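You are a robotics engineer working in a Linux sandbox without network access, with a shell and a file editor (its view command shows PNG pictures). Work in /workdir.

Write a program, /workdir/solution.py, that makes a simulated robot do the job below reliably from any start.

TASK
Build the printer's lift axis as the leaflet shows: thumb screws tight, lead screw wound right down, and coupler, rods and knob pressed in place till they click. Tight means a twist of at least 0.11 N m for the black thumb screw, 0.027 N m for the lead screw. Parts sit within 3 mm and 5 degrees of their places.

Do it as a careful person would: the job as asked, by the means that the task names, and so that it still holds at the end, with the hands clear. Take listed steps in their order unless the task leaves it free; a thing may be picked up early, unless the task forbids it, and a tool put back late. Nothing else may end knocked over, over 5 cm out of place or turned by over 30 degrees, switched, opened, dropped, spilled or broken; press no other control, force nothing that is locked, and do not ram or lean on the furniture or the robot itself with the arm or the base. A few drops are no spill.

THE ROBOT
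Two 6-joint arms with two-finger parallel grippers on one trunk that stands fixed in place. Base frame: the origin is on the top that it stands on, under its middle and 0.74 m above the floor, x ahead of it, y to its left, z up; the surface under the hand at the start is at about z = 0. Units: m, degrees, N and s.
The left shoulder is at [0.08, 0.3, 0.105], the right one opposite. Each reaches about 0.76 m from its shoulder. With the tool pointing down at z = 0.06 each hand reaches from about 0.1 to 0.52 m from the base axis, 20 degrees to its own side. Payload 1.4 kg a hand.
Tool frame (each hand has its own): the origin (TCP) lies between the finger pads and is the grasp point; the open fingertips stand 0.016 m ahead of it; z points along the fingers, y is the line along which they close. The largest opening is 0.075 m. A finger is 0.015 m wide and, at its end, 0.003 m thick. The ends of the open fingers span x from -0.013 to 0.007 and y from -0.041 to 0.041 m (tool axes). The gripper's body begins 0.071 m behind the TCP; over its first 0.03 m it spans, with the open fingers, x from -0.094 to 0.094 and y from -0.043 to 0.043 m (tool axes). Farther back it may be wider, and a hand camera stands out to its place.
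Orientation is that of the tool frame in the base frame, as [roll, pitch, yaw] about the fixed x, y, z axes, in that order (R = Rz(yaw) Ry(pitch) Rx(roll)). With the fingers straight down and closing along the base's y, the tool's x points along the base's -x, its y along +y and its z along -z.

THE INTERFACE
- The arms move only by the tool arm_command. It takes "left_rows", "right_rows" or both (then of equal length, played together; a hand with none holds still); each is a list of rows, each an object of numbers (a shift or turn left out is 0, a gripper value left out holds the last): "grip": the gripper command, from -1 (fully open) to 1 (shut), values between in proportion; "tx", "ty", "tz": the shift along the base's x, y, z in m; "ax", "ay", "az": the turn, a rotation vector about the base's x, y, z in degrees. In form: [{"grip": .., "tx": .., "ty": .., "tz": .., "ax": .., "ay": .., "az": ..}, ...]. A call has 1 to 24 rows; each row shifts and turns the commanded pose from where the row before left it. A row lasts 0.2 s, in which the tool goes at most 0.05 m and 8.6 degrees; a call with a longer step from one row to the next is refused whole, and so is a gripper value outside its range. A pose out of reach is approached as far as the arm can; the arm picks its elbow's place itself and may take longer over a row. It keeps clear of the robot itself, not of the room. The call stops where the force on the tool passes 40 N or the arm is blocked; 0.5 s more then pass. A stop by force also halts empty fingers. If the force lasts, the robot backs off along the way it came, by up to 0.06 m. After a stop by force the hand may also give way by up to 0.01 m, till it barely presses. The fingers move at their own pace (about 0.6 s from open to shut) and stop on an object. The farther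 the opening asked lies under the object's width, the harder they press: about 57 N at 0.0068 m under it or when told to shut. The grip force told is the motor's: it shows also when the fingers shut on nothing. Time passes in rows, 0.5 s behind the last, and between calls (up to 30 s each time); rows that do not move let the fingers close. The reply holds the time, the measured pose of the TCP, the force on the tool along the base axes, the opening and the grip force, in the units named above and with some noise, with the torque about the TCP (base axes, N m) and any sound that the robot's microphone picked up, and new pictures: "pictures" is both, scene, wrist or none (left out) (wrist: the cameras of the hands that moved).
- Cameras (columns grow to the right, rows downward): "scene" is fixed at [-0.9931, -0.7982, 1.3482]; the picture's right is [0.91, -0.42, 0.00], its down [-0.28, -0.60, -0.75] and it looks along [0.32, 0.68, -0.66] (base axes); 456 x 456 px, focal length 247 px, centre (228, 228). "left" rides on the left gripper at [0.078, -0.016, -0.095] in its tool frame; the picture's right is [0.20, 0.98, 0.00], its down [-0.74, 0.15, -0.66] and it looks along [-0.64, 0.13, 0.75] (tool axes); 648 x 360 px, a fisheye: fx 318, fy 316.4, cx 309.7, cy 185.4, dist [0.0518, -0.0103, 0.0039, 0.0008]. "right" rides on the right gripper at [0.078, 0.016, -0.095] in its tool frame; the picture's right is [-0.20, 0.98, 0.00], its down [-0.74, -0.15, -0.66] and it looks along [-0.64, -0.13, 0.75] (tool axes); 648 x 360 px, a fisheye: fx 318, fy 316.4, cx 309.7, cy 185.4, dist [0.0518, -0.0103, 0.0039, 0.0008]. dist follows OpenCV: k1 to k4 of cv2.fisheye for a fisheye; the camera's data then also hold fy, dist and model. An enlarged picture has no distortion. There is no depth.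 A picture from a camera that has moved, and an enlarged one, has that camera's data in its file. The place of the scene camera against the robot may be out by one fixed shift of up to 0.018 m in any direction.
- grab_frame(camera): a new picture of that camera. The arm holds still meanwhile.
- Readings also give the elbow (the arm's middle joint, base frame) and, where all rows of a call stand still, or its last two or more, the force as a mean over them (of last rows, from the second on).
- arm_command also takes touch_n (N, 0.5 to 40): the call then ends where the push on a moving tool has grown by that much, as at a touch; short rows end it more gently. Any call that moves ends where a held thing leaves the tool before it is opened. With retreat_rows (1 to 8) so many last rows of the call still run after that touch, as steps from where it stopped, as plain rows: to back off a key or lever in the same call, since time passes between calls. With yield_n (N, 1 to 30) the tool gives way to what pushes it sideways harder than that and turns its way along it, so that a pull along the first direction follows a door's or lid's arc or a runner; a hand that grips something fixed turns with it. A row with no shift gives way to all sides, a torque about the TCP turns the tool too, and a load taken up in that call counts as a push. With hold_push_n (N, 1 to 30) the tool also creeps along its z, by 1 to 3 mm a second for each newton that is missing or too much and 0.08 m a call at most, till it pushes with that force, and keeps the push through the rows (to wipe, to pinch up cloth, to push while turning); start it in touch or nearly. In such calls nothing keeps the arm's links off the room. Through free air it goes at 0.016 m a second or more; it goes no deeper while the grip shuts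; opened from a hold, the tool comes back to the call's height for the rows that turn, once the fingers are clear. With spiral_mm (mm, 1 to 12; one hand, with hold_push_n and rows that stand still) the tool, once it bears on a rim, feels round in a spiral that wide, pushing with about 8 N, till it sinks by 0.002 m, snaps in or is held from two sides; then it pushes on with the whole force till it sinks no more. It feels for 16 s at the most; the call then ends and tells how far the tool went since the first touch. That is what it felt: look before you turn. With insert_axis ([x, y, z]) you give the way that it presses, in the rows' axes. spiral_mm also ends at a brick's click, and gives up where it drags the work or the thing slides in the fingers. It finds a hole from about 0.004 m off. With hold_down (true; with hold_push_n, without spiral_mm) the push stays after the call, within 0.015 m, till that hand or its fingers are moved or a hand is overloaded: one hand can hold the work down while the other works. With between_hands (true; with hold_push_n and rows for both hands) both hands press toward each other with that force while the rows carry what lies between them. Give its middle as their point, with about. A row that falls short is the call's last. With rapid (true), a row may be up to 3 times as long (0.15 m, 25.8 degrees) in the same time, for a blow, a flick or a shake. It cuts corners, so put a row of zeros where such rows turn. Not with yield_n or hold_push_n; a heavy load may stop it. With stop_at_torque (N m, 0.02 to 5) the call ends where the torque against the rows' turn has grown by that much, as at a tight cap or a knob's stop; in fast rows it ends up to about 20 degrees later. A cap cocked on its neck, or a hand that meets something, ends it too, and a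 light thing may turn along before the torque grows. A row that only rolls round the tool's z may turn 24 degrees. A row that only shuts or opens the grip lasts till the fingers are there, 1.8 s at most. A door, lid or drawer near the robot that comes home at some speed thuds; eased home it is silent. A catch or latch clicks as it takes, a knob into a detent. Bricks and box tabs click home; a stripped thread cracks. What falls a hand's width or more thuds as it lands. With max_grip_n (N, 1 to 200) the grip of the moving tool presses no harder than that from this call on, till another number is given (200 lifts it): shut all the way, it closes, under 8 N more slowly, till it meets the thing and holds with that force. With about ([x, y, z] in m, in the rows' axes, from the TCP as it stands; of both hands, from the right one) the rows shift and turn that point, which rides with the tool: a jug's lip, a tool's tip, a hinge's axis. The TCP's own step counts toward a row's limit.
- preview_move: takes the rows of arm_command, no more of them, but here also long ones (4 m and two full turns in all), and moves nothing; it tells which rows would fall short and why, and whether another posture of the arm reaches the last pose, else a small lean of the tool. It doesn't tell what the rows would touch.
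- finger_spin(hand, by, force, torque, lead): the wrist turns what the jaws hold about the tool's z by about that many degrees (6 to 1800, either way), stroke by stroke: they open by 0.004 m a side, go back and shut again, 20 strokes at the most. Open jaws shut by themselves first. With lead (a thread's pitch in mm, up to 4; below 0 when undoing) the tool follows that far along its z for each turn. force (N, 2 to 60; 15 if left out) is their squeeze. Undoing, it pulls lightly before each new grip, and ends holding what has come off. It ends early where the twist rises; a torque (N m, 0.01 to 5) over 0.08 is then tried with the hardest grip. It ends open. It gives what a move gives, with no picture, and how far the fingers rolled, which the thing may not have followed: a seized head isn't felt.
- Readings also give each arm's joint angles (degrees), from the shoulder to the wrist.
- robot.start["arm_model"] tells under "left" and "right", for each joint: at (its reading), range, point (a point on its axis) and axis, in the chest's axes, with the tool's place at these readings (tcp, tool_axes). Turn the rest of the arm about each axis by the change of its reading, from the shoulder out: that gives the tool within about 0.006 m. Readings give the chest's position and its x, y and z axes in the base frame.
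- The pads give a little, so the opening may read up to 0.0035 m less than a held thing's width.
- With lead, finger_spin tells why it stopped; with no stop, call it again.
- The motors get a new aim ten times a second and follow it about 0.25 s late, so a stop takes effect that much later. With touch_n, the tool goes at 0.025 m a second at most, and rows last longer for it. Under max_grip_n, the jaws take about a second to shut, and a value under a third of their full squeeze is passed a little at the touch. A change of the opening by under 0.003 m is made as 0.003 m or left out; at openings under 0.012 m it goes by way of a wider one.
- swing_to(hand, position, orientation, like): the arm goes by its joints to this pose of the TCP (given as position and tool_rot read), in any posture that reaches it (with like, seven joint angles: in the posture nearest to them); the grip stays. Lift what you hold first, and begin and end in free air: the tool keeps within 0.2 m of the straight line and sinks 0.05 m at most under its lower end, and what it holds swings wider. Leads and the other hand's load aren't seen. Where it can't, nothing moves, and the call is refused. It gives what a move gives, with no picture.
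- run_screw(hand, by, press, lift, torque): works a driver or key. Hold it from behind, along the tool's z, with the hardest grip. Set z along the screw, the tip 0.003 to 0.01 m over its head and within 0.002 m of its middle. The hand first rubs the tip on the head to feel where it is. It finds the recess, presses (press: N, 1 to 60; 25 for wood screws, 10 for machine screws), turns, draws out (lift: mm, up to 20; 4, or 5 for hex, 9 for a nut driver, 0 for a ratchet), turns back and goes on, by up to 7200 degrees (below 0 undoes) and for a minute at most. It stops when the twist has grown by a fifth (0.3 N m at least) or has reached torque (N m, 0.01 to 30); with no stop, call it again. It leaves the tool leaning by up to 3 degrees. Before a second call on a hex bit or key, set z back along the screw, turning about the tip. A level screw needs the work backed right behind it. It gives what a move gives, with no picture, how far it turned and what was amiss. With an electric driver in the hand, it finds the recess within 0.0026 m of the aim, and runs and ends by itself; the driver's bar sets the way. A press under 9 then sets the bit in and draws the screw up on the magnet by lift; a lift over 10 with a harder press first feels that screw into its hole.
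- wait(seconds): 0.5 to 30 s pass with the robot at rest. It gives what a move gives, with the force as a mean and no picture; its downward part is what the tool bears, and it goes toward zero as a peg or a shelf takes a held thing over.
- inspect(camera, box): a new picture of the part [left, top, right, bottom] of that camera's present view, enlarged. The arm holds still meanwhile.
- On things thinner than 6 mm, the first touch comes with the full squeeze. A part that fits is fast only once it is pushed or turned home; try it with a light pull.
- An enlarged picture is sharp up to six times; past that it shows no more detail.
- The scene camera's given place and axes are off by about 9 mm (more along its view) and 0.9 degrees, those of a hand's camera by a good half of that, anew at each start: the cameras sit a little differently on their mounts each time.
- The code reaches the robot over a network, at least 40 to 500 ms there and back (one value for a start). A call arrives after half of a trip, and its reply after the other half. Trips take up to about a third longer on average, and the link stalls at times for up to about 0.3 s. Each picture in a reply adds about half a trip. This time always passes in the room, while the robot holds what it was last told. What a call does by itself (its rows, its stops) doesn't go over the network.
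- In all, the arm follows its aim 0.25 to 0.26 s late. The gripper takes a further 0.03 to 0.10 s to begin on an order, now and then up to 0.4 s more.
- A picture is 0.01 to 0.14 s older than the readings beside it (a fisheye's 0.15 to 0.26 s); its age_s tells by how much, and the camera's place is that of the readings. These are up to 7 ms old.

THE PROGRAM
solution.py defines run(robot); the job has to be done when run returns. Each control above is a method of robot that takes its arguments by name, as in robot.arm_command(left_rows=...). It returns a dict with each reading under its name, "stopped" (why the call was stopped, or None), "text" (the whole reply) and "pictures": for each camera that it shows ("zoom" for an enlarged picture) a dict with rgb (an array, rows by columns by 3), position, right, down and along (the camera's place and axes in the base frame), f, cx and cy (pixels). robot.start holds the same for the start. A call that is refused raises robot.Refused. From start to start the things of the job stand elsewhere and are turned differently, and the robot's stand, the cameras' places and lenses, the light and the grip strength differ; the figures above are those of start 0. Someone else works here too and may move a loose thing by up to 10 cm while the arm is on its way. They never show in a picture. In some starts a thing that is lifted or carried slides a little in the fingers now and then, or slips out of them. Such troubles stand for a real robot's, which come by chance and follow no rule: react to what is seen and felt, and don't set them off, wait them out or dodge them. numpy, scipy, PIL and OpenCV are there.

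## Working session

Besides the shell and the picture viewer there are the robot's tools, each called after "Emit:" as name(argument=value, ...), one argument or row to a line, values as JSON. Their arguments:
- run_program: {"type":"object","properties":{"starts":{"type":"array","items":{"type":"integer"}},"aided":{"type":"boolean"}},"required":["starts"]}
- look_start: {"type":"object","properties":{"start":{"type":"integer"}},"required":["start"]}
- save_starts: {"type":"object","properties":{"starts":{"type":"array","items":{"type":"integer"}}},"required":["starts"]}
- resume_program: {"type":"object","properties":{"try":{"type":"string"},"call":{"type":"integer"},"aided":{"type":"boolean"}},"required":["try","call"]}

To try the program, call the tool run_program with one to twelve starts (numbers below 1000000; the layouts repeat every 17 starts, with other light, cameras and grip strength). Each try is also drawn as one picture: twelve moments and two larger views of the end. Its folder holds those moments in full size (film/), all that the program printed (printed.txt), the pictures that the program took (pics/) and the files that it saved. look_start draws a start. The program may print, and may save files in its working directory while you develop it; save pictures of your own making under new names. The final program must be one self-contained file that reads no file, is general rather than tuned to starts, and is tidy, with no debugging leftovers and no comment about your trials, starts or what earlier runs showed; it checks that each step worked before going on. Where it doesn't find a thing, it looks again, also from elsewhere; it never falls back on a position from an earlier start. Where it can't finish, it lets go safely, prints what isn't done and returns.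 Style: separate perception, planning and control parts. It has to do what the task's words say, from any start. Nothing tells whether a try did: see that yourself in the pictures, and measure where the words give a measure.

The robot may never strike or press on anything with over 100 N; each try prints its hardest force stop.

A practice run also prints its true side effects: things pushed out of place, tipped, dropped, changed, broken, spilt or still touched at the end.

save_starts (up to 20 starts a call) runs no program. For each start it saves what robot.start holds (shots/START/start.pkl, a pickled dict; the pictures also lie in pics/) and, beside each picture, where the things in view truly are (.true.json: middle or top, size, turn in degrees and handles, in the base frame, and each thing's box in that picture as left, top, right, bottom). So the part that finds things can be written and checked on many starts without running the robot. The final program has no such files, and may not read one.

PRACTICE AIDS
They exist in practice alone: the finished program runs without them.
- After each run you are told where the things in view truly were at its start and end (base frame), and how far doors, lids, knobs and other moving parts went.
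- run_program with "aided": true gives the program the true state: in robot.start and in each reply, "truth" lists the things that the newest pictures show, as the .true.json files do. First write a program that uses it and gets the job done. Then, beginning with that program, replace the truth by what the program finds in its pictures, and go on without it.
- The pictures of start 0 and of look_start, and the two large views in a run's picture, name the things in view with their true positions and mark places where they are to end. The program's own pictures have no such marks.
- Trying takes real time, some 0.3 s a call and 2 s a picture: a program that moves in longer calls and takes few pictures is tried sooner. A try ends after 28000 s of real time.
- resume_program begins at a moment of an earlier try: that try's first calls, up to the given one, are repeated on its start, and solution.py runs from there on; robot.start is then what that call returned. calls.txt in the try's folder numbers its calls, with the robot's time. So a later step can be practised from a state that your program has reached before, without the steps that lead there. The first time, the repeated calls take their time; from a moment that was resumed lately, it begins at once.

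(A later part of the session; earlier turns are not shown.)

```bash
cd /workdir/dev; cat src/i_skills.py
```

```text
# Joint angles of the left arm, high above everything, from which its camera sees its side of the table.
SURVEY_POSTURES = np.array([[-24, -14, 93, 79, 15, -52], [-52, -26, 101, 77, 27, -58], [-28, 4, 68, 67, 28, -107],
                            [10, -30, 96, 77, 11, -71], [45, -35, 113, 75, 43, -101], [65, -5, 99, 71, 37, -105],
                            [52, -1, 77, 83, -11, 103], [10, -36, 96, 82, -32, 105]], float)
UNSEEN = [Block(shift(0.3, 0, 0.09), (1, 1, 0.09)), Block(shift(0.68, 0, 0.14), (0.3, 1, 0.135))]


def pecks_for(name):
    """Small changes of a part's pose by which it is tried at a narrow place, in their order."""
    near, far = ([shift(radius * np.cos(a), radius * np.sin(a)) for a in np.radians([0, 180, 90, 270]) + radius / MM]
                 for radius in (1.3 * MM, 2.4 * MM))
    turns = [turn(Z, angle) for angle in (1.6, -1.6, 3, -3) if symmetry_of(name)]
    return [np.eye(4)] * 2 + turns[:2] + near + turns[2:] + far


class Hands:
    """What the two arms can do with the parts."""

    def __init__(self, link, belief, eyes, planner):
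        self.link, self.belief, self.eyes, self.planner = link, belief, eyes, planner
        self.arms, self.hold = {hand: Arm(link, belief, hand) for hand in HANDS}, {}

    # ---- Getting about

    def travel(self, hand, q, berth=0.018):
        arm = self.arms[hand]
        space = self.planner.space(hand)
        for share in (1.0, 0.55, 0.25) if space.clearance(q)[0] > -0.005 else ():
            route = space.route(arm.joints(), q, share * berth)
            if route is not None:
                self.belief.trodden[hand] = [*self.belief.trodden[hand][-20:], arm.joints(), *route]
                for posture in route:
                    arm.follow([posture], min(0.6 if self.belief.held_by(hand) else 1.0, 2 * share), rest=int(np.array_equal(posture, q)))
                return
        self.belief.unlucky[hand].append(q)
        raise NoWay(f'the {hand} arm finds no free way')

    def rise(self, hand):
        """Lifts a hand from where it stands at the start, clear of what may be between its fingers."""
        arm = self.arms[hand]
        start = arm.pose()
        outward = start[:2, 3] - shoulder(hand)[:2]
        plane, far = on_table(*shoulder(hand)[:2], heading(outward)), norm(outward)
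        facing = turn(Z, yaw_of(start @ DOWN) - heading(outward)) @ DOWN
        for reach, height, tilt, pace in ((far, 0.14, 3, 0.5), (far - 0.01, 0.23, 23, 1), (min(far, 0.2), 0.23, 23, 1)):
            if start[2, 3] < 0.2:
                arm.glide(plane @ shift(reach, 0, height) @ turn(Y, -tilt) @ facing, pace=pace, rest=0)

    def assume(self, hand, posture):
        """Goes high above the table to a posture that is given for the left arm."""
        offsets = self.belief.errors[hand][0]
        q = np.clip(mirrored(hand, posture), LOWEST + offsets + 3, HIGHEST + offsets - 3)
        if np.abs(q - self.arms[hand].joints()).max() > 6:
            self.travel(hand, q, 0.025)

    def park(self, hand):
        self.assume(hand, PARKED)

    def approach(self, hand, poses, opening=None):
        """Goes to the first of these tool poses, with the other arm out of the way of them all and empty fingers at some opening."""
        q = self.belief.solve(hand, np.array(poses))
        if np.isnan(q).any():
            raise Setback('a pose is out of reach')
        if opening:
            self.open_if_free(hand, opening)
        mine, other = self.planner.body(hand, q), self.planner.body(OTHER[hand])
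        if (cdist(mine[0], other[0]) - mine[1][:, None] - other[1]).min() < 0.04:
            self.park(OTHER[hand])
        try:
            self.travel(hand, q[0])
        except NoWay:
            self.park(OTHER[hand])
            self.travel(hand, q[0])
        if opening:
            self.open_to(hand, opening)

    def take_post(self, hand, postures, costs):
        """Goes to the best of some postures that can be reached; tells whether there was one."""
        for best in np.argsort(costs)[:4]:
            if self.planner.space(hand).route(self.arms[hand].joints(), postures[best]) is not None:
                self.travel(hand, postures[best])
                return True
        return False

    def watch(self, hand, target, others_postures, along=None):
        """Points a hand's camera at a spot, clear of where the other arm will work; tells whether it could."""
        self.open_if_free(hand)
        for way in (along, None) if along is not None else (None,):
            if self.take_post(hand, *self.planner.lookouts(hand, target, (0.22, 0.28, 0.35, 0.43), (20, 32, 45, 58), others_postures, along=way)):
                self.open_if_free(hand)
                return True
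        return False

    # ---- Taking and leaving

    def open_to(self, hand, opening):
        if abs(self.arms[hand].opening() - opening) > 0.0025:
            self.arms[hand].grip(opening, 200)

    def open_if_free(self, hand, opening=FULL_OPENING):
        """Sets empty fingers to an opening if there is room; wide open they are out of their camera's view."""
        if not self.belief.held_by(hand) and self.planner.space(hand, opening=opening).clearance(self.arms[hand].joints())[0] > 0.008:
            self.open_to(hand, opening)

    def take(self, name, move):
        arm, lift = self.arms[move.hand], self.planner.lift_for(name)
        self.grasp(name, move)
        arm.carry(WEIGHTS.get(kind_of(name), 0.2))
        arm.glide(moved(arm.pose(), lift * Z), pace=0.4)

    def grasp(self, name, move):
        hand, arm, hold, spin = move.hand, self.arms[move.hand], move.hold, move.spin
        for _ in range(4):
            self.belief.reframe(name, spin)
            planned, doubts = self.belief.pose(name) @ move.grasp, resting_doubts(name, self.belief.pose(name))
            self.approach(hand, [hold.backed(planned), planned], hold.width + hold.spare)
            seen = self.eyes.track([hand], name, doubts)
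            if seen is False:
                raise Missing(name)
            goal = self.belief.pose(name) @ move.grasp
            if norm(goal[:3, 3] - planned[:3, 3]) < 0.008 and angle_between(goal[:3, 1], planned[:3, 1]) < 10:
                break
            spin = self.planner.boldly(self.planner.respin, name, move)
            if spin is None:
                raise Setback(f'the {name} has moved')
        else:
            raise Setback(f'the {name} does not lie still')
        arm.glide(hold.backed(goal, 0.35), PINCH)
        if self.eyes.track([hand], name, doubts[:2] if is_lying(self.belief.pose(name)) or not seen else doubts[:1]) is False:
            arm.glide(hold.backed(goal), PINCH)
            raise Missing(name)
        self.close_on(hand, name, hold, move.grasp)

    def close_on(self, hand, name, hold, grasp):
        arm, goal = self.arms[hand], self.belief.pose(name) @ grasp
        arm.glide(goal, PINCH, pace=0.15)
        arm.settle(goal, PINCH, 0.0007)
        arm.grip(0.0, 200)
        TRACE('gripped', name=name, w=arm.opening(), miss=(arm.miss(goal, PINCH) * 1e3).round(1))
        self.hold[hand] = hold
        if not self.holds(hand):
            self.open_to(hand, hold.width + hold.spare)
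            arm.glide(hold.backed(goal), PINCH)
            raise Missing(name)
        self.belief.hang(name, hand)
        self.belief.reframe(name, grasp @ inverse(squared(grasp)))
        grasp = squared(grasp)
        self.belief.loosen(name, carried(grasp, spread([0.5, 2, 0.3], [2, 1, 2], PINCH)))
        self.belief.constrain(hand, name, inverse(grasp), np.linalg.inv(carried(grasp, spread([99, 0.25, 99], [0.3, 99, 0.3], PINCH))))

    def holds(self, hand):
        width = self.hold[hand].width
        return -min(0.0045, 0.6 * width) < self.arms[hand].opening() - width < 0.0012

    def is_empty(self, hand):
        return self.arms[hand].opening() < 0.5 * self.hold[hand].width

    def let_go(self, hand, name, parent):
        arm = self.arms[hand]
        arm.grip(self.hold[hand].width + SPARE_TO_LEAVE, 200)
        self.belief.hang(name, parent)
        arm.carry(0.0)
        arm.glide(self.hold[hand].backed(arm.pose()))

    def review(self, hand, name):
        """Measures how a held part hangs in the fingers, with the other hand's camera too if that can be done."""
        pose, tool = self.belief.pose(name), self.arms[hand].pose()
        cameras = [OTHER[hand]] * self.watch(OTHER[hand], apply(pose, 0.02 * Z), (), tool[:3, 1]) + [hand]
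        self.eyes.track_held(cameras, name, sliding_doubts(inverse(self.belief.local[name])), True)

    def dropped(self, hand):
        """The part that has slipped out of a hand, if any."""
        name = self.belief.held_by(hand)
        if name:
            self.link.call('wait', seconds=1.0)
            if self.is_empty(hand):
                self.belief.hang(name, 'base')
                self.arms[hand].carry(0.0)
                return name
        return None


class NoWay(Setback):
    """An arm is hemmed in."""


class BadGrasp(Setback):
    """A part has to be set down and taken anew."""


class Missing(Setback):
    """A part is not where it was thought to be."""

    def __init__(self, name):
        super().__init__(f'the {name} is not where it was')
        self.name = name


def resting_doubts(name, pose):
    """By how much a part at rest may have shifted and turned about the vertical: a little, more, and more yet if it can roll."""
    if symmetry_of(name) or is_lying(pose):
        turns = np.array([0.02, 0.02, 1.0])
    else:
        turns = np.array([0.5, 0.5, 0.02]) if kind_of(name) in ('rod', 'lead screw', 'screw') else np.full(3, 0.02)
    level = inverse(pose) @ frame(origin=apply(pose, heart_of(name)))
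    doubts = [carried(level, spread([size, size, 0.05], turns * size)) for size in (1.0, 6.0)]
    if can_roll(name, pose):
        doubts.append(carried(level @ turn(Z, heading(pose[:3, 2])), spread([6, 18, 0.05], turns * 14)))
    return doubts


def sliding_doubts(grasp):
    """By how much a part in this grasp may have slid and swung between the pads: a little, and much."""
    return [carried(grasp, spread([size, 0.15 * size, size], [0.2 * size, turned, 0.2 * size], PINCH)) + spread([0.01, 0.01, down], 0.01)
            for size, turned, down in ((0.7, 1.4, 0.01), (3, 6, 5))]


class Fitting:
    """Brings one held part onto its seat, watched by both cameras."""

    def __init__(self, hands, hand, name, seat, in_place=False):
        self.hands, self.belief, self.eyes, self.link = hands, hands.belief, hands.eyes, hands.link
        self.hand, self.arm, self.name, self.seat = hand, hands.arms[hand], name, seat
        self.grasp, self.offset, self.cameras = inverse(self.belief.local[name]), np.eye(4), [hand]
        self.clicks = self.link.clicks
        if in_place:
            yaw = yaw_of(inverse(seat.pose) @ self.belief.relative(seat.parent, name)[0])
            self.goal, self.lowest = seat.pose @ turn(Z, yaw - (wrap(yaw, 360 / symmetry_of(name)) if symmetry_of(name) else 0)), 0.0
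            return
        way = hands.planner.boldly(hands.planner.delivery, hand, name, seat, hands.hold[hand])
        if way is None:
            raise BadGrasp(f'the {name} cannot reach its place in this grasp')
        self.goal, self.lowest = seat.pose @ way[1], way[2]

    def place(self, height=0.0):
        """The pose that the part is to have at some height over its seat, shifted as its guides are there."""
        pose, strays = moved(self.belief.pose(self.seat.parent) @ self.goal, height * Z), []
        for guide in self.seat.guides:
            level = np.clip(self.goal[2, 3] + height - SEATS[guide].pose[2, 3], 0, top_of(guide)[2])
            strays.append(apply(self.belief.pose(guide) - self.belief.pose('foot') @ SEATS[guide].pose, level * Z))
        return moved(pose, np.mean(strays, 0) * [1, 1, 0]) if strays else pose

    def tool(self, height):
        return self.place(height) @ self.offset @ inverse(self.belief.local[self.name])

    def tip(self):
        return self.belief.local[self.name][:3, 3]

    def height(self):
        return self.belief.pose(self.name)[2, 3] - self.place()[2, 3]

    def go(self, height, pace=0.4, **options):
        reply = self.arm.glide(self.tool(height), self.tip(), pace, **options)
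        if not self.hands.holds(self.hand):
            raise Setback(f'the {self.name} is not in the fingers as it was')
        return reply

    def arrive(self):
        stations = [self.tool(height) for height in (self.seat.top + HOVER, self.lowest)]
        stations.append(self.hands.hold[self.hand].backed(stations[-1]))
        target = self.place()[:3, 3] + (self.seat.top + 0.006) * Z
        along = stations[0][:3, 1] if is_long(self.name) else None
        postures = self.belief.solve(self.hand, np.array(stations))
        if (self.seat.parent != 'base' or is_long(self.name)) and self.hands.watch(OTHER[self.hand], target, postures, along):
            self.cameras.append(OTHER[self.hand])
        if len(self.belief.unlucky[self.hand]) < 5 and self.eyes.slippage(self.name) > 0.008:
            raise Setback(f'the {self.name} has slid down in the fingers')
        self.hands.approach(self.hand, stations)

    def look(self, wary=False):
        """Measures the seat and the part; one that has slid far in the fingers is planned for anew."""
        parent, setbacks = self.seat.parent, len(self.belief.unlucky[self.hand])
        if parent != 'base' and self.eyes.track(self.cameras[::-1], parent, resting_doubts(parent, np.eye(4))) is False:
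            raise Missing(parent)
        for guide in self.seat.guides:
            self.eyes.track(self.cameras, guide, [spread([0.2, 0.2, 0.05], [0.1, 0.1, 0.3 * bool(symmetry_of(guide))])])
        cameras = self.cameras[::-1] if is_long(self.name) else self.cameras
        sure = self.eyes.track_held(cameras, self.name, sliding_doubts(self.grasp), wary or setbacks > 0)
        slide = self.grasp @ self.belief.local[self.name]
        if parent != 'base' and setbacks < 5 and not (sure and norm(slide[:3, 3]) < 0.006 and lean_of(slide) < 4):
            raise Setback(f'the {self.name} has slid in the fingers')

    def enter(self, entry):
        """Feels the part past a narrow place; a round one, which can't jam, is also given a light push."""
        depth = min(0.006, entry - self.lowest + 0.003)
        for attempt, offset in enumerate(pecks_for(self.name)):
            if attempt:
                self.go(entry + 0.005)
            if attempt < 2 and entry == self.seat.top or attempt == 1:
                self.look(attempt > 0)
            self.offset = offset
            self.go(entry + 0.004, 0.25)
            if self.arm.settle(self.tool(entry + 0.002), self.tip()) > 0.005:
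                break
            for push in (0.0, 4.0) if attempt and not symmetry_of(self.name) else (0.0,):
                self.go(entry - depth, 0.12, push=push)
                TRACE('enter', name=self.name, attempt=attempt, push=push, past=(entry - self.height()) * 1e3, F=self.link.force(self.hand))
                if self.height() < entry - min(0.003, entry - self.lowest - 0.001):
                    return
        raise Setback(f'the {self.name} does not go in')

    def slide_down(self, floor):
        """Goes down in short stages till the part is at this height or sticks, so that it is never pushed hard."""
        for height in (*np.arange(self.height() - 0.012, floor + 0.005, -0.012), floor + 0.002):
            self.go(height, 0.3, push=0.0, rest=0)
            TRACE('stage', lag=(self.height() - height) * 1e3, lat=(self.arm.miss(self.tool(height), self.tip())[:2] * 1e3).round(1), F=self.link.force(self.hand))
            if self.height() > height + 0.007:
                return
        self.go(floor - 0.002 * (self.lowest <= self.seat.rest), 0.15, push=0.0)

    def lower(self):
        """Brings the part down to where it is let go; where that fails, it is drawn out again."""
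        try:
            if not len(self.seat.entries):
                self.look()
                self.go(self.lowest + 0.006)
                self.arm.settle(self.tool(self.lowest + 0.004), self.tip())
            for entry in self.seat.entries[self.seat.entries > self.lowest]:
                self.enter(entry)
            floor = max(self.lowest, self.seat.rest)
            self.slide_down(floor)
            TRACE('lowered', name=self.name, height=self.height() * 1e3, floor=floor * 1e3, F=self.link.force(self.hand), lat=(self.arm.miss(self.tool(floor), self.tip())[:2] * 1e3).round(1))
            aside = norm(self.arm.miss(self.tool(floor), self.tip())[:2]) * (self.seat.parent != 'base')
            highest = max(floor, self.seat.rest + self.seat.fall) + 0.006
            if self.height() > (min(highest, self.seat.top - 0.002) if self.seat.top > self.lowest else highest) or aside > 0.005:
                raise Setback(f'the {self.name} sticks above its place')
        except Setback:
            if not self.hands.is_empty(self.hand):
                self.arm.glide(moved(self.arm.pose(), max(0.001, self.seat.top + HOVER - self.height()) * Z), pace=0.3)
            raise

    def stir(self):
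        """Moves the part about on its seat by a little, and leaves it in the middle."""
        self.look()
        height = self.height()
        for self.offset in pecks_for(self.name)[1:8] + [np.eye(4)]:
            self.go(height, 0.2, push=0.0, rest=2)

    def clicked(self):
        return self.link.clicks > self.clicks

    def press(self):
        """Pushes harder step by step till the part clicks."""
        for push in np.arange(4, min(34, strongest_push(self.hand, self.arm.joints())), 3):
            if self.clicked() or self.go(self.height(), 0.25, push=push, rest=2)['stopped']:
                break
            TRACE('press', push=push, height=self.height() * 1e3, F=self.link.force(self.hand), lat=(self.arm.miss(self.tool(0), self.tip())[:2] * 1e3).round(1))
        self.go(self.height(), 0.4, push=0.0)

    def release(self):
        """Lets the part go, and notes where it should now lie."""
        try:
            self.hands.let_go(self.hand, self.name, self.seat.parent)
        finally:
            pose = moved(self.goal, self.seat.rest * (not self.clicked()) * Z)
            doubt = spread([0.7, 0.7, 2], [1, 1, 0.01 + bool(symmetry_of(self.name))])
            self.belief.put(self.name, self.seat.parent, pose, doubt if self.seat.parent != 'base' else 4 * resting_doubts(self.name, pose)[0])


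class Winding:
    """Turns a screw home stroke by stroke."""

    def __init__(self, hands, name):
        self.hands, self.belief, self.eyes, self.link = hands, hands.belief, hands.eyes, hands.link
        self.name, self.thread = name, SEATS[name].thread
        plan = hands.planner.strokes(name, SEATS[name])
        if plan is None:
            raise Setback(f'no hand can turn the {name}')
        self.hand, self.grasp, self.angles, self.door = plan
        self.arm, self.cameras, self.strokes = hands.arms[self.hand], [self.hand], 0
        self.opening = self.thread.hold.width + self.thread.hold.spare
        hands.hold[self.hand] = self.thread.hold

    def __enter__(self):
        stations = [self.thread.hold.backed(self.tool(self.door))] + [self.tool(angle) for angle in self.angles[::3]]
        target = apply(self.tool(self.door), PINCH)
        if self.hands.watch(OTHER[self.hand], target, self.belief.solve(self.hand, np.array(stations))):
            self.cameras.append(OTHER[self.hand])
        self.hands.approach(self.hand, stations, self.opening)
        self.look()
        self.arm.glide(self.tool(self.door), PINCH)
        return self

    def __exit__(self, *_):
        self.hands.open_to(self.hand, self.opening)
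        self.swing(self.door)
        self.arm.glide(self.thread.hold.backed(self.arm.pose()))

    def height(self):
        return self.hands.planner.misfit(self.name)[0][2]

    def tool(self, angle, sunk=0.0):
        above = max(0.0, self.height() - self.thread.follow) + sunk
        pinch = apply(self.grasp, PINCH)[2] * Z
        return frame(origin=apply(self.belief.pose(self.name), pinch - above * Z) - pinch) @ turn(Z, angle) @ self.grasp

    def angle(self):
        middle = self.angles.mean()
        return middle + wrap(yaw_of(self.arm.pose() @ inverse(self.grasp)) - middle)

    def look(self):
        if self.eyes.track(self.cameras, 'foot', resting_doubts('foot', np.eye(4))) is False:
            raise Missing('foot')
        doubts = [spread([0.05, 0.05, size], 0.01) for size in ((0.01,) if is_long(self.name) else (0.6, 4.0))]
        if self.eyes.track(self.cameras, self.name, doubts) is False:
            raise Missing(self.name)

    def arc(self, end):
        start = self.angle()
        return np.linspace(start, end, 2 + int(abs(end - start) / 10))[1:]

    def swing(self, end):
        self.arm.follow(self.arm.postures([self.tool(angle) for angle in self.arc(end)]))

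    def stroke(self, **options):
        """Takes a new grip and turns; gives the angle, and whether the twist stopped it."""
        self.swing(self.angles[0])
        self.strokes += 1
        if self.strokes % 3 == 0:
            self.look()
        self.arm.settle(self.tool(self.angles[0]), PINCH, 0.0008, 3)
        self.arm.grip(0.0, self.thread.squeeze)
        if not self.hands.holds(self.hand):
            raise Missing(self.name)
        start, angles = self.angle(), self.arc(self.angles[-1])
        sinks = np.minimum(self.thread.pitch * (start - angles) / 360, max(0.0, self.height() + 0.001))
        reply = self.arm.follow(self.arm.postures([self.tool(*aim) for aim in zip(angles, sinks)]), 0.9, push=0.5, **options)
        turned = start - self.angle()
        self.belief.reframe(self.name, shift(z=-min(sinks[-1], self.thread.pitch * turned / 360)))
        TRACE('stroke', name=self.name, height=self.height() * 1e3, turned=turned, twist=self.link.readings[self.hand + '_moment'][2], F=self.link.force(self.hand), miss=(self.arm.miss(self.tool(self.angle()), PINCH) * 1e3).round(1))
        self.arm.glide(self.tool(self.angle() + 2), PINCH, push=0.0, rest=0)
        self.arm.grip(self.opening, 200)
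        return turned, 'torque' in (reply['stopped'] or '')

    def degrees_left(self):
        return 360 * max(0.0, self.height()) / self.thread.pitch

    def till_stopped(self, times):
        """Winds till the twist has ended so many strokes in a row early, the last one at once if it is to be tight."""
        allowance, stops, arc = 1.5 * self.degrees_left() + 2000, 0, np.ptp(self.angles)
        while allowance > 0:
            turned, stopped = self.stroke(stop_at_torque=self.thread.twist)
            stops, allowance = stops + 1 if stopped and turned < 0.85 * arc else 0, allowance - max(turned, 60)
            if stops >= times + 3 or stops >= times and self.height() < 0.002 and (times == 1 or turned < 15):
                return
        raise Setback(f'the {self.name} does not come tight')

    def till_slipping(self):
        """Winds all the way down and on, with the fingers slipping on the screw, which they do at more than its twist."""
        left = self.degrees_left() + 420
        while left > 0:
            left -= max(self.stroke()[0], 20)


def seat_at(x, y, z, yaw=0.0):
    return shift(x * MM, y * MM, z * MM) @ turn(Z, yaw)


THUMB_THREAD = Thread(0.8, Hold(17, (28, 29.5), spare=9), squeeze=45, twist=0.15, follow=6)
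LEAD_THREAD = Thread(8, Hold(8, (128, 120, 112, 104), spare=14, way_out=SIDEWAYS), squeeze=30)
SEATS = {
    'motor': Seat(seat_at(0, 0, 8), [20]),
    'strap': Seat(seat_at(0, 0, 46, 90), [22, 2], ['motor']),
    'screw 1': Seat(seat_at(0, POST_Y, 36.7), [17.5], ['strap'], rest=5.3, fall=5, thread=THUMB_THREAD),
    'screw 2': Seat(seat_at(0, -POST_Y, 36.7), [17.5], ['strap'], rest=5.3, fall=5, thread=THUMB_THREAD),
    'coupler': Seat(seat_at(0, 0, 57.5), [10.5], ['motor'], rest=2, push=16),
    'rod 1': Seat(seat_at(ROD_X, 0, 8), [20], rest=2, push=20),
    'rod 2': Seat(seat_at(-ROD_X, 0, 8), [20], rest=2, push=20),
    'sleeve 1': Seat(seat_at(ROD_X, 0, 28), [150], ['rod 1'], fall=46),
    'sleeve 2': Seat(seat_at(-ROD_X, 0, 28), [150], ['rod 2'], fall=46),
    'carriage': Seat(seat_at(0, 0, 88), [90], ['rod 1', 'rod 2'], fall=46),
    'bushing 1': Seat(seat_at(ROD_X, 0, 89), [89], ['rod 1'], rest=15, fall=10),
    'bushing 2': Seat(seat_at(-ROD_X, 0, 89), [89], ['rod 2'], rest=15, fall=10),
    'lead screw': Seat(seat_at(0, 0, 70.5), [37.5], ['carriage'], rest=32, thread=LEAD_THREAD),
    'top block': Seat(seat_at(0, 0, 166), [39.5, 12], ['rod 1', 'rod 2', 'lead screw'], fall=5),
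    'knob': Seat(seat_at(0, 0, 193.5), [12], ['lead screw'], rest=2, push=16),
}
```

```bash
cd /workdir/runs; rm -f 06*/0*.ck; awk -F'[][ ]' '$2>=750 && $2<890' 070_start137/log.txt | grep -E "stage|lowered|!!|enter|review|grip|STEP|==" | cut -c1-170 | head -70
```

```text
[753 1556] enter name=sleeve 2 attempt=0 push=0.0 past=1.7779 F=[-2.1 -0.1  1.6]
[772 1588] enter name=sleeve 2 attempt=1 push=0.0 past=1.3888 F=[-2.9  0.4  1.3]
[773 1593] enter name=sleeve 2 attempt=1 push=4.0 past=9.3901 F=[ 0.9 -0.8  1.2]
[774 1595] stage lag=4.8901 lat=[0.7 0.8] F=[-2.7  0.5  2.4]
[775 1597] stage lag=16.0707 lat=[1.9 0.5] F=[-5.7  2.6  7.4]
[775 1597] lowered name=sleeve 2 height=132.6806 floor=0.0 F=[-5.7  2.6  7.4] lat=[1.8 0.6]
[799 1638] enter name=sleeve 2 attempt=0 push=0.0 past=1.8152 F=[-2.8 -0.5  2.9]
[818 1671] enter name=sleeve 2 attempt=1 push=0.0 past=1.4306 F=[-3.7 -0.3  1.9]
[819 1676] enter name=sleeve 2 attempt=1 push=4.0 past=10.1005 F=[-0.8 -1.3  1.5]
[820 1678] stage lag=5.1665 lat=[0.1 0.7] F=[-4.1 -0.4  2.7]
[821 1680] stage lag=16.2928 lat=[1.7 0.9] F=[-5.5  1.4  7.6]
[821 1680] lowered name=sleeve 2 height=132.1922 floor=0.0 F=[-5.5  1.4  7.6] lat=[1.4 0.9]
[845 1722] enter name=sleeve 2 attempt=0 push=0.0 past=1.348 F=[-2.1  0.2  2.1]
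[864 1755] enter name=sleeve 2 attempt=1 push=0.0 past=1.7138 F=[-3.  -0.5  2.6]
[865 1760] enter name=sleeve 2 attempt=1 push=4.0 past=10.1803 F=[ 1.2 -0.9  0.7]
[866 1762] stage lag=1.8355 lat=[-0.  -0.3] F=[-3.1 -1.3  2.3]
[867 1765] stage lag=12.662 lat=[ 1.1 -0.3] F=[-4.5  0.4  6.6]
[867 1765] lowered name=sleeve 2 height=128.4816 floor=0.0 F=[-4.5  0.4  6.6] lat=[ 0.8 -0.3]
[881 1798] stage lag=0.5929 lat=[-0.3  0.3] F=[-0.8  1.1 -0.2]
[882 1799] lowered name=sleeve 2 height=-0.9184 floor=0.0 F=[0.9 0.8 1.8] lat=[-0.2 -0.4]
```

```bash
cd /workdir/runs; awk -F'[][ ]' '$2>=755 && $2<800' 070_start138/log.txt | grep -E "stage|lowered|!!|enter|review|grip" | cut -c1-170 | head -30; echo; awk -F'[][ ]' '$2>=800 && $2<850' 070_start141/log.txt | grep -E "stage|lowered|!!|enter|review|grip" | cut -c1-170 | head -30
```

```text
[756 1324] gripped name=sleeve 1 w=0.0184 miss=[-0.5  0.5  0.1]
[768 1341] enter name=sleeve 1 attempt=0 push=0.0 past=5.3264 F=[1.1 1.1 0.7]
[769 1342] stage lag=0.3534 lat=[-0.1 -0.6] F=[0.9 1.1 0.3]
[770 1343] stage lag=-0.119 lat=[-0.3  0.4] F=[0.1 1.1 2.4]
[771 1344] stage lag=-0.4566 lat=[ 0.4 -0.2] F=[-0.1  0.   2.3]
[772 1346] stage lag=0.3001 lat=[0.  0.1] F=[0.7 0.4 1.2]
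[773 1347] stage lag=7.5828 lat=[0.6 0.2] F=[1.7 0.  4.4]
[773 1347] lowered name=sleeve 1 height=92.2564 floor=24.0 F=[1.7 0.  4.4] lat=[0.6 0.2]
[795 1372] enter name=sleeve 1 attempt=0 push=0.0 past=4.5781 F=[2.2 0.4 1.6]
[796 1373] stage lag=1.3267 lat=[-0.2 -0. ] F=[0.1 1.5 1.2]
[797 1374] stage lag=2.4725 lat=[0.1 0. ] F=[0.  0.7 0.9]
[798 1376] stage lag=2.5001 lat=[0.2 0. ] F=[0.5 1.8 2.6]
[799 1377] stage lag=-0.5636 lat=[-0.5  0.3] F=[ 0.5 -0.6  0.8]

[816 1574] enter name=sleeve 2 attempt=0 push=0.0 past=5.0116 F=[0.2 0.1 0.7]
[817 1576] stage lag=1.1133 lat=[ 0.  -0.5] F=[1.4 0.7 0.6]
[818 1577] stage lag=0.4027 lat=[-0.2  0.5] F=[ 1.1 -0.4  0.4]
[819 1579] stage lag=0.8871 lat=[ 0.4 -0.4] F=[1.  1.1 0.9]
[820 1580] stage lag=10.6527 lat=[1.3 0.9] F=[ 0.1 -1.3  4.7]
[820 1580] lowered name=sleeve 2 height=107.6411 floor=24.0 F=[ 0.1 -1.3  4.7] lat=[1.6 0.9]
[836 1602] enter name=sleeve 2 attempt=0 push=0.0 past=5.4991 F=[ 1.3 -0.1  0.2]
[837 1603] stage lag=1.7341 lat=[ 0.2 -0.1] F=[1.3 1.9 0.9]
[838 1605] stage lag=0.6756 lat=[-0.   0.2] F=[ 1.4 -0.3  0.5]
[839 1606] stage lag=1.0736 lat=[-0.1  0.2] F=[1.4 0.2 0.8]
[840 1608] stage lag=0.4336 lat=[-0.2 -0.3] F=[ 0.3 -0.9  0.7]
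[841 1609] stage lag=0.5013 lat=[0.2 0.4] F=[1.3 0.7 0.9]
[842 1610] stage lag=1.7784 lat=[0.1 0.5] F=[1.  1.  0.7]
[843 1612] stage lag=1.8138 lat=[ 0.4 -0.1] F=[-1.   1.   0.3]
[844 1614] stage lag=0.3579 lat=[-0.1 -0.2] F=[0.  0.  1.2]
[845 1615] stage lag=0.0339 lat=[-0.3  0.7] F=[ 1.  -0.9  0.2]
[846 1616] stage lag=-1.424 lat=[-0.5  0. ] F=[-0.1  0.5  1. ]
[847 1618] lowered name=sleeve 2 height=23.9892 floor=24.0 F=[ 1.1  0.3 -0.7] lat=[0.2 0. ]
```

```bash
cd /workdir/dev; cat src/j_job.py
```

```text
# ======================================================================================
# The job
# ======================================================================================

TRIES = 14
MISHAPS = (Setback, ArithmeticError, AttributeError, LookupError, TypeError, ValueError)


class Job:
    """The steps of the leaflet, each checked and tried again after a setback."""

    def __init__(self, robot):
        self.belief = Belief()
        self.link = Link(robot, self.belief)
        self.eyes, self.planner = Eyes(self.link, self.belief), Planner(self.link, self.belief)
        self.hands = Hands(self.link, self.belief, self.eyes, self.planner)
        self.finder = Finder(self.hands)
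        self.cameras, self.clicked, self.lost = [], set(), []
        self.steps = [('survey the table', self.finder.survey), ('catch what rolls from the stand', self.catch_rolling),
                      ('find the loose parts', self.finder.take_stock), ('catch what rolls', self.catch_rolling),
                      ('turn the foot into reach', self.ready_foot)]
        for name in SEATS:
            self.steps.append((f'fit the {name}', self.fit, name))
            if name == 'screw 2':
                self.steps += [('run screw 1 in', self.tighten, 'screw 1', 1), ('tighten screw 2', self.tighten, 'screw 2', 3),
                               ('tighten screw 1', self.tighten, 'screw 1', 3)]
            if name == 'bushing 2':
                self.steps.append(('seat the bushings', self.seat_bushings, 'bushing 1', 'bushing 2'))
            if name == 'lead screw':
                self.steps.append(('wind the lead screw down', self.wind_down, name))

    def run(self):
        try:
            while self.steps:
                TRACE('step', title=self.steps[0][0], job=self)
                self.persist(*self.steps[0][1:])
                self.steps.pop(0)
            print('The lift axis is built.')
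        except MISHAPS as mishap:
            print(f'Stopped, as {mishap}. Not done:', ', '.join(step[0] for step in self.steps))
        self.withdraw()

    # ---- Setbacks

    def persist(self, action, *arguments):
        mishap, self.belief.unlucky = None, {hand: [] for hand in HANDS}
        for attempt in range(TRIES):
            try:
                if mishap:
                    self.recover(mishap, attempt)
                return action(*arguments)
            except MISHAPS as new:
                mishap = new
                TRACE('mishap', error=new)
                for hand in HANDS:
                    self.belief.unlucky[hand].append(self.belief.true_joints(hand))
        raise mishap

    def recover(self, mishap, attempt):
        """Finds what has been dropped or moved, and sets a part down whose grasp does not serve."""
        for hand in HANDS:
            self.hands.arms[hand].find_aim()
            name = self.hands.dropped(hand)
            if name:
                self.note_fall(name)
                self.hands.open_to(hand, self.hands.hold[hand].width + SPARE_TO_LEAVE)
        for hand in HANDS:
            self.free_long_part(hand)
        if isinstance(mishap, Missing):
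            self.lost.append(mishap.name)
        while self.lost:
            self.finder.refind(self.lost[0])
            self.lost = [name for name in self.lost if name != self.lost[0]]
        if isinstance(mishap, BadGrasp) or attempt % 3 == 0:
            for hand in HANDS:
                self.set_down(hand)

    def free_long_part(self, hand):
        """A long part may slide far without leaving the fingers; if it has slid into a hole, it is let go there."""
        name = self.belief.held_by(hand)
        if name and is_long(name):
            self.hands.review(hand, name)
            seat = self.planner.hole_under(name)
            TRACE('review', name=name, pinch=apply(inverse(self.belief.local[name]), PINCH), tilt=180 - lean_of(self.belief.local[name]), at=self.belief.pose(name)[:3, 3], hole=seat and seat.parent)
            if seat:
                Fitting(self.hands, hand, name, seat, in_place=True).release()

    def note_fall(self, name):
        """A part that slips out right above its seat is first looked for there."""
        self.lost.append(name)
        if name in SEATS:
            seat, pose = SEATS[name], self.belief.relative('foot', name)[0]
            if norm((pose - seat.pose)[:2, 3]) < 0.006:
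                self.belief.put(name, 'foot', moved(seat.pose, seat.rest * Z), spread([0.7, 0.7, 2], 1))

    def set_down(self, hand):
        name = self.belief.held_by(hand)
        if name:
            seat = self.planner.boldly(self.planner.refuge, hand, name, self.hands.hold[hand])
            if seat is None:
                raise Setback(f'there is no place to set the {name} down')
            self.put(hand, name, seat)

    def withdraw(self):
        """Empties the hands and takes them clear of the work."""
        for action, hand in itertools.product((self.set_down, self.hands.park), HANDS):
            try:
                self.hands.arms[hand].find_aim()
                self.hands.dropped(hand)
                action(hand)
            except MISHAPS as mishap:
                print(f'The {hand} hand is not clear, as {mishap}.')

    # ---- Steps

    def catch_rolling(self):
        """Brings the parts that roll to rest, first the one that is farthest from the shoulders."""
        if self.finder.rolling and self.finder.shots:
            self.finder.map_clutter()
        away = {name: min(norm(self.belief.pose(name)[:3, 3] - shoulder(hand)) for hand in HANDS) for name in self.finder.rolling}
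        for name in sorted(away, key=away.get, reverse=True):
            self.persist(self.bring_to_rest, name)

    def bring_to_rest(self, name):
        if self.belief.parent[name] in HANDS:
            return self.set_down(self.belief.parent[name])
        self.finder.anticipate(name)
        move = self.planner.boldly(self.planner.removal, name)
        TRACE('move', name=name, hand=move and move.hand, cost=move and move.cost, at=self.belief.pose(name)[:3, 3], relay=move and move.seat.pose[:3, 3].round(3).tolist())
        if move:
            self.hands.take(name, move)
            self.put(move.hand, name, move.seat)

    def ready_foot(self):
        """Shifts and turns the foot a little where the hands could not reach all seats."""
        hand = self.belief.parent['foot']
        if hand in HANDS:
            self.set_down(hand)
        if not self.finder.sight('foot'):
            raise Missing('foot')
        for hand in HANDS:
            self.finder.calibrate(hand, 8)
        site, takes = self.planner.foot_site(), self.planner.takes('foot', self.belief.pose('foot'), hold_of('foot'))
        move = site is not None and self.planner.direct('foot', takes, Seat(site, parent='base'))
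        TRACE('site', site=site is not None and (site[:2, 3].round(3), round(yaw_of(site))), move=move and move.cost)
        if move:
            self.hands.take('foot', move)
            self.put(move.hand, 'foot', move.seat)
            if not self.finder.sight('foot'):
                raise Missing('foot')

    def fit(self, name):
        seat = SEATS[name]
        if name not in self.belief.local:
            raise Missing(name)
        if not self.sits(name):
            self.clicked.discard(name)
            self.put(self.fetch(name), name, seat)
            self.check(name)
        if seat.push and name not in self.clicked:
            self.work_on(name)
            self.check(name)
            if name not in self.clicked:
                raise Setback(f'the {name} does not click')

    def sits(self, name):
        """Whether a part lies on its seat as it should before it is pressed or wound."""
        if self.belief.parent[name] != 'foot':
            return False
        off, angle = self.planner.misfit(name)
        loose = name not in self.clicked and SEATS[name].rest > 0
        return norm(off[:2]) < 0.003 + 0.004 * loose and -0.004 < off[2] < 0.003 + SEATS[name].rest * loose and angle < 4 + 3 * loose

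    def check(self, name):
        seen = (kind_of(name) == 'bushing' and self.has_sunk(name) or self.eyes.track(self.cameras, name, SEATED_DOUBTS)
                or self.finder.sight(name, SEATED_DOUBTS))
        TRACE('check', name=name, seen=seen, off=self.planner.misfit(name)[0] * 1e3, angle=self.planner.misfit(name)[1])
        if not seen:
            raise Missing(name)
        if name == 'coupler' and name not in self.clicked:
            self.finder.tell_ends(name)
        if not self.sits(name):
            raise Setback(f'the {name} does not sit in its place')

    def has_sunk(self, name):
        """Whether a part is seen right down in its seat."""
        before = self.belief.snapshot()
        self.belief.put(name, 'foot', SEATS[name].pose, spread(0.8, [1, 1, 0.01]))
        if self.eyes.track(self.cameras, name, SEATED_DOUBTS[:1]):
            return True
        self.belief.go_back(before)
        return False

    def fetch(self, name):
        """Gets a part into a hand that can bring it to its seat; gives that hand."""
        for _ in range(4):
            if self.belief.parent[name] in HANDS:
                return self.belief.parent[name]
            self.finder.anticipate(name)
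            move = self.planner.boldly(self.planner.handier, name)
            part, move = (name, move) if move else self.planner.clearing(name) or (name, None)
            if move is None:
                self.belief.shyness = {part: gap / 2 for part, gap in self.belief.shyness.items()}
                for near in (name, 'foot'):
                    self.finder.thin_clutter(self.finder.look_over(self.belief.pose(near)[:3, 3] * [1, 1, 0]))
                raise Missing(name)
            TRACE('move', name=part, hand=move.hand, cost=move.cost, tilt=180 - lean_of(move.grasp), pinch=apply(move.grasp, PINCH), relay=move.seat is not SEATS[name] and move.seat.pose[:3, 3].round(3).tolist())
            neighbours = self.planner.neighbours(part, self.belief.pose(part))
            self.hands.take(part, move)
            if move.seat is not SEATS[name]:
                self.put(move.hand, part, move.seat)
                self.mind(other for other in neighbours if other != name)
        raise Setback(f'the {name} does not come into a good grasp')

    def mind(self, names):
        """Sees to those of some parts that may have been set rolling."""
        for name in names:
            if can_roll(name, self.belief.pose(name)):
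                self.finder.refind(name)
        self.catch_rolling()

    def put(self, hand, name, seat):
        fitting = Fitting(self.hands, hand, name, seat)
        fitting.arrive()
        fitting.lower()
        self.finish(fitting)

    def work_on(self, name):
        """Takes hold of a part on its seat, to press or stir it."""
        move = self.planner.boldly(self.planner.pressing, name, SEATS[name])
        if move is None:
            raise Setback(f'no hand can take hold of the {name}')
        TRACE('pressing', name=name, hand=move.hand, cost=move.cost, tilt=180 - lean_of(move.grasp), pinch=apply(move.grasp, PINCH))
        self.hands.grasp(name, move)
        self.finish(Fitting(self.hands, move.hand, name, SEATS[name], in_place=True), stir=not SEATS[name].push)

    def finish(self, fitting, stir=False):
        try:
            if stir:
                fitting.stir()
            if fitting.seat.push:
                fitting.press()
        finally:
            if fitting.seat.push and fitting.clicked():
                self.clicked.add(fitting.name)
            self.cameras = fitting.cameras
            fitting.release()

    def tighten(self, name, stops):
        self.fit(name)
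        with Winding(self.hands, name) as winding:
            winding.till_stopped(stops)
        self.cameras = winding.cameras
        self.belief.loosen(name, spread([0.1, 0.1, 1.5], 0.1))
        self.check(name)
        if winding.height() > 0.003:
            raise Setback(f'the {name} has stopped short of the strap')

    def seat_bushings(self, *names):
        """A bushing that has come to lie on the rim of its hole drops in when the carriage is stirred."""
        for _ in range(3):
            for name in names:
                self.fit(name)
            if all(self.planner.misfit(name)[0][2] < 0.003 for name in names):
                return
            self.work_on('carriage')
            for name in names:
                self.check(name)
        raise Setback('a bushing does not drop into the carriage')

    def wind_down(self, name):
        self.fit(name)
        allowed = 0.003 if self.planner.misfit(name)[0][2] < 0.003 else 0.0012
        with Winding(self.hands, name) as winding:
            winding.till_slipping()
        if not self.finder.gauge(name, winding.cameras[::-1]):
            raise Setback(f'the thread of the {name} is not to be seen')
        if winding.height() > allowed:
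            raise Setback(f'the {name} has stopped short of its place')
        self.belief.put(name, 'foot', SEATS[name].pose, spread(0.3, 0.1))


def run(robot):
    Job(robot).run()
```

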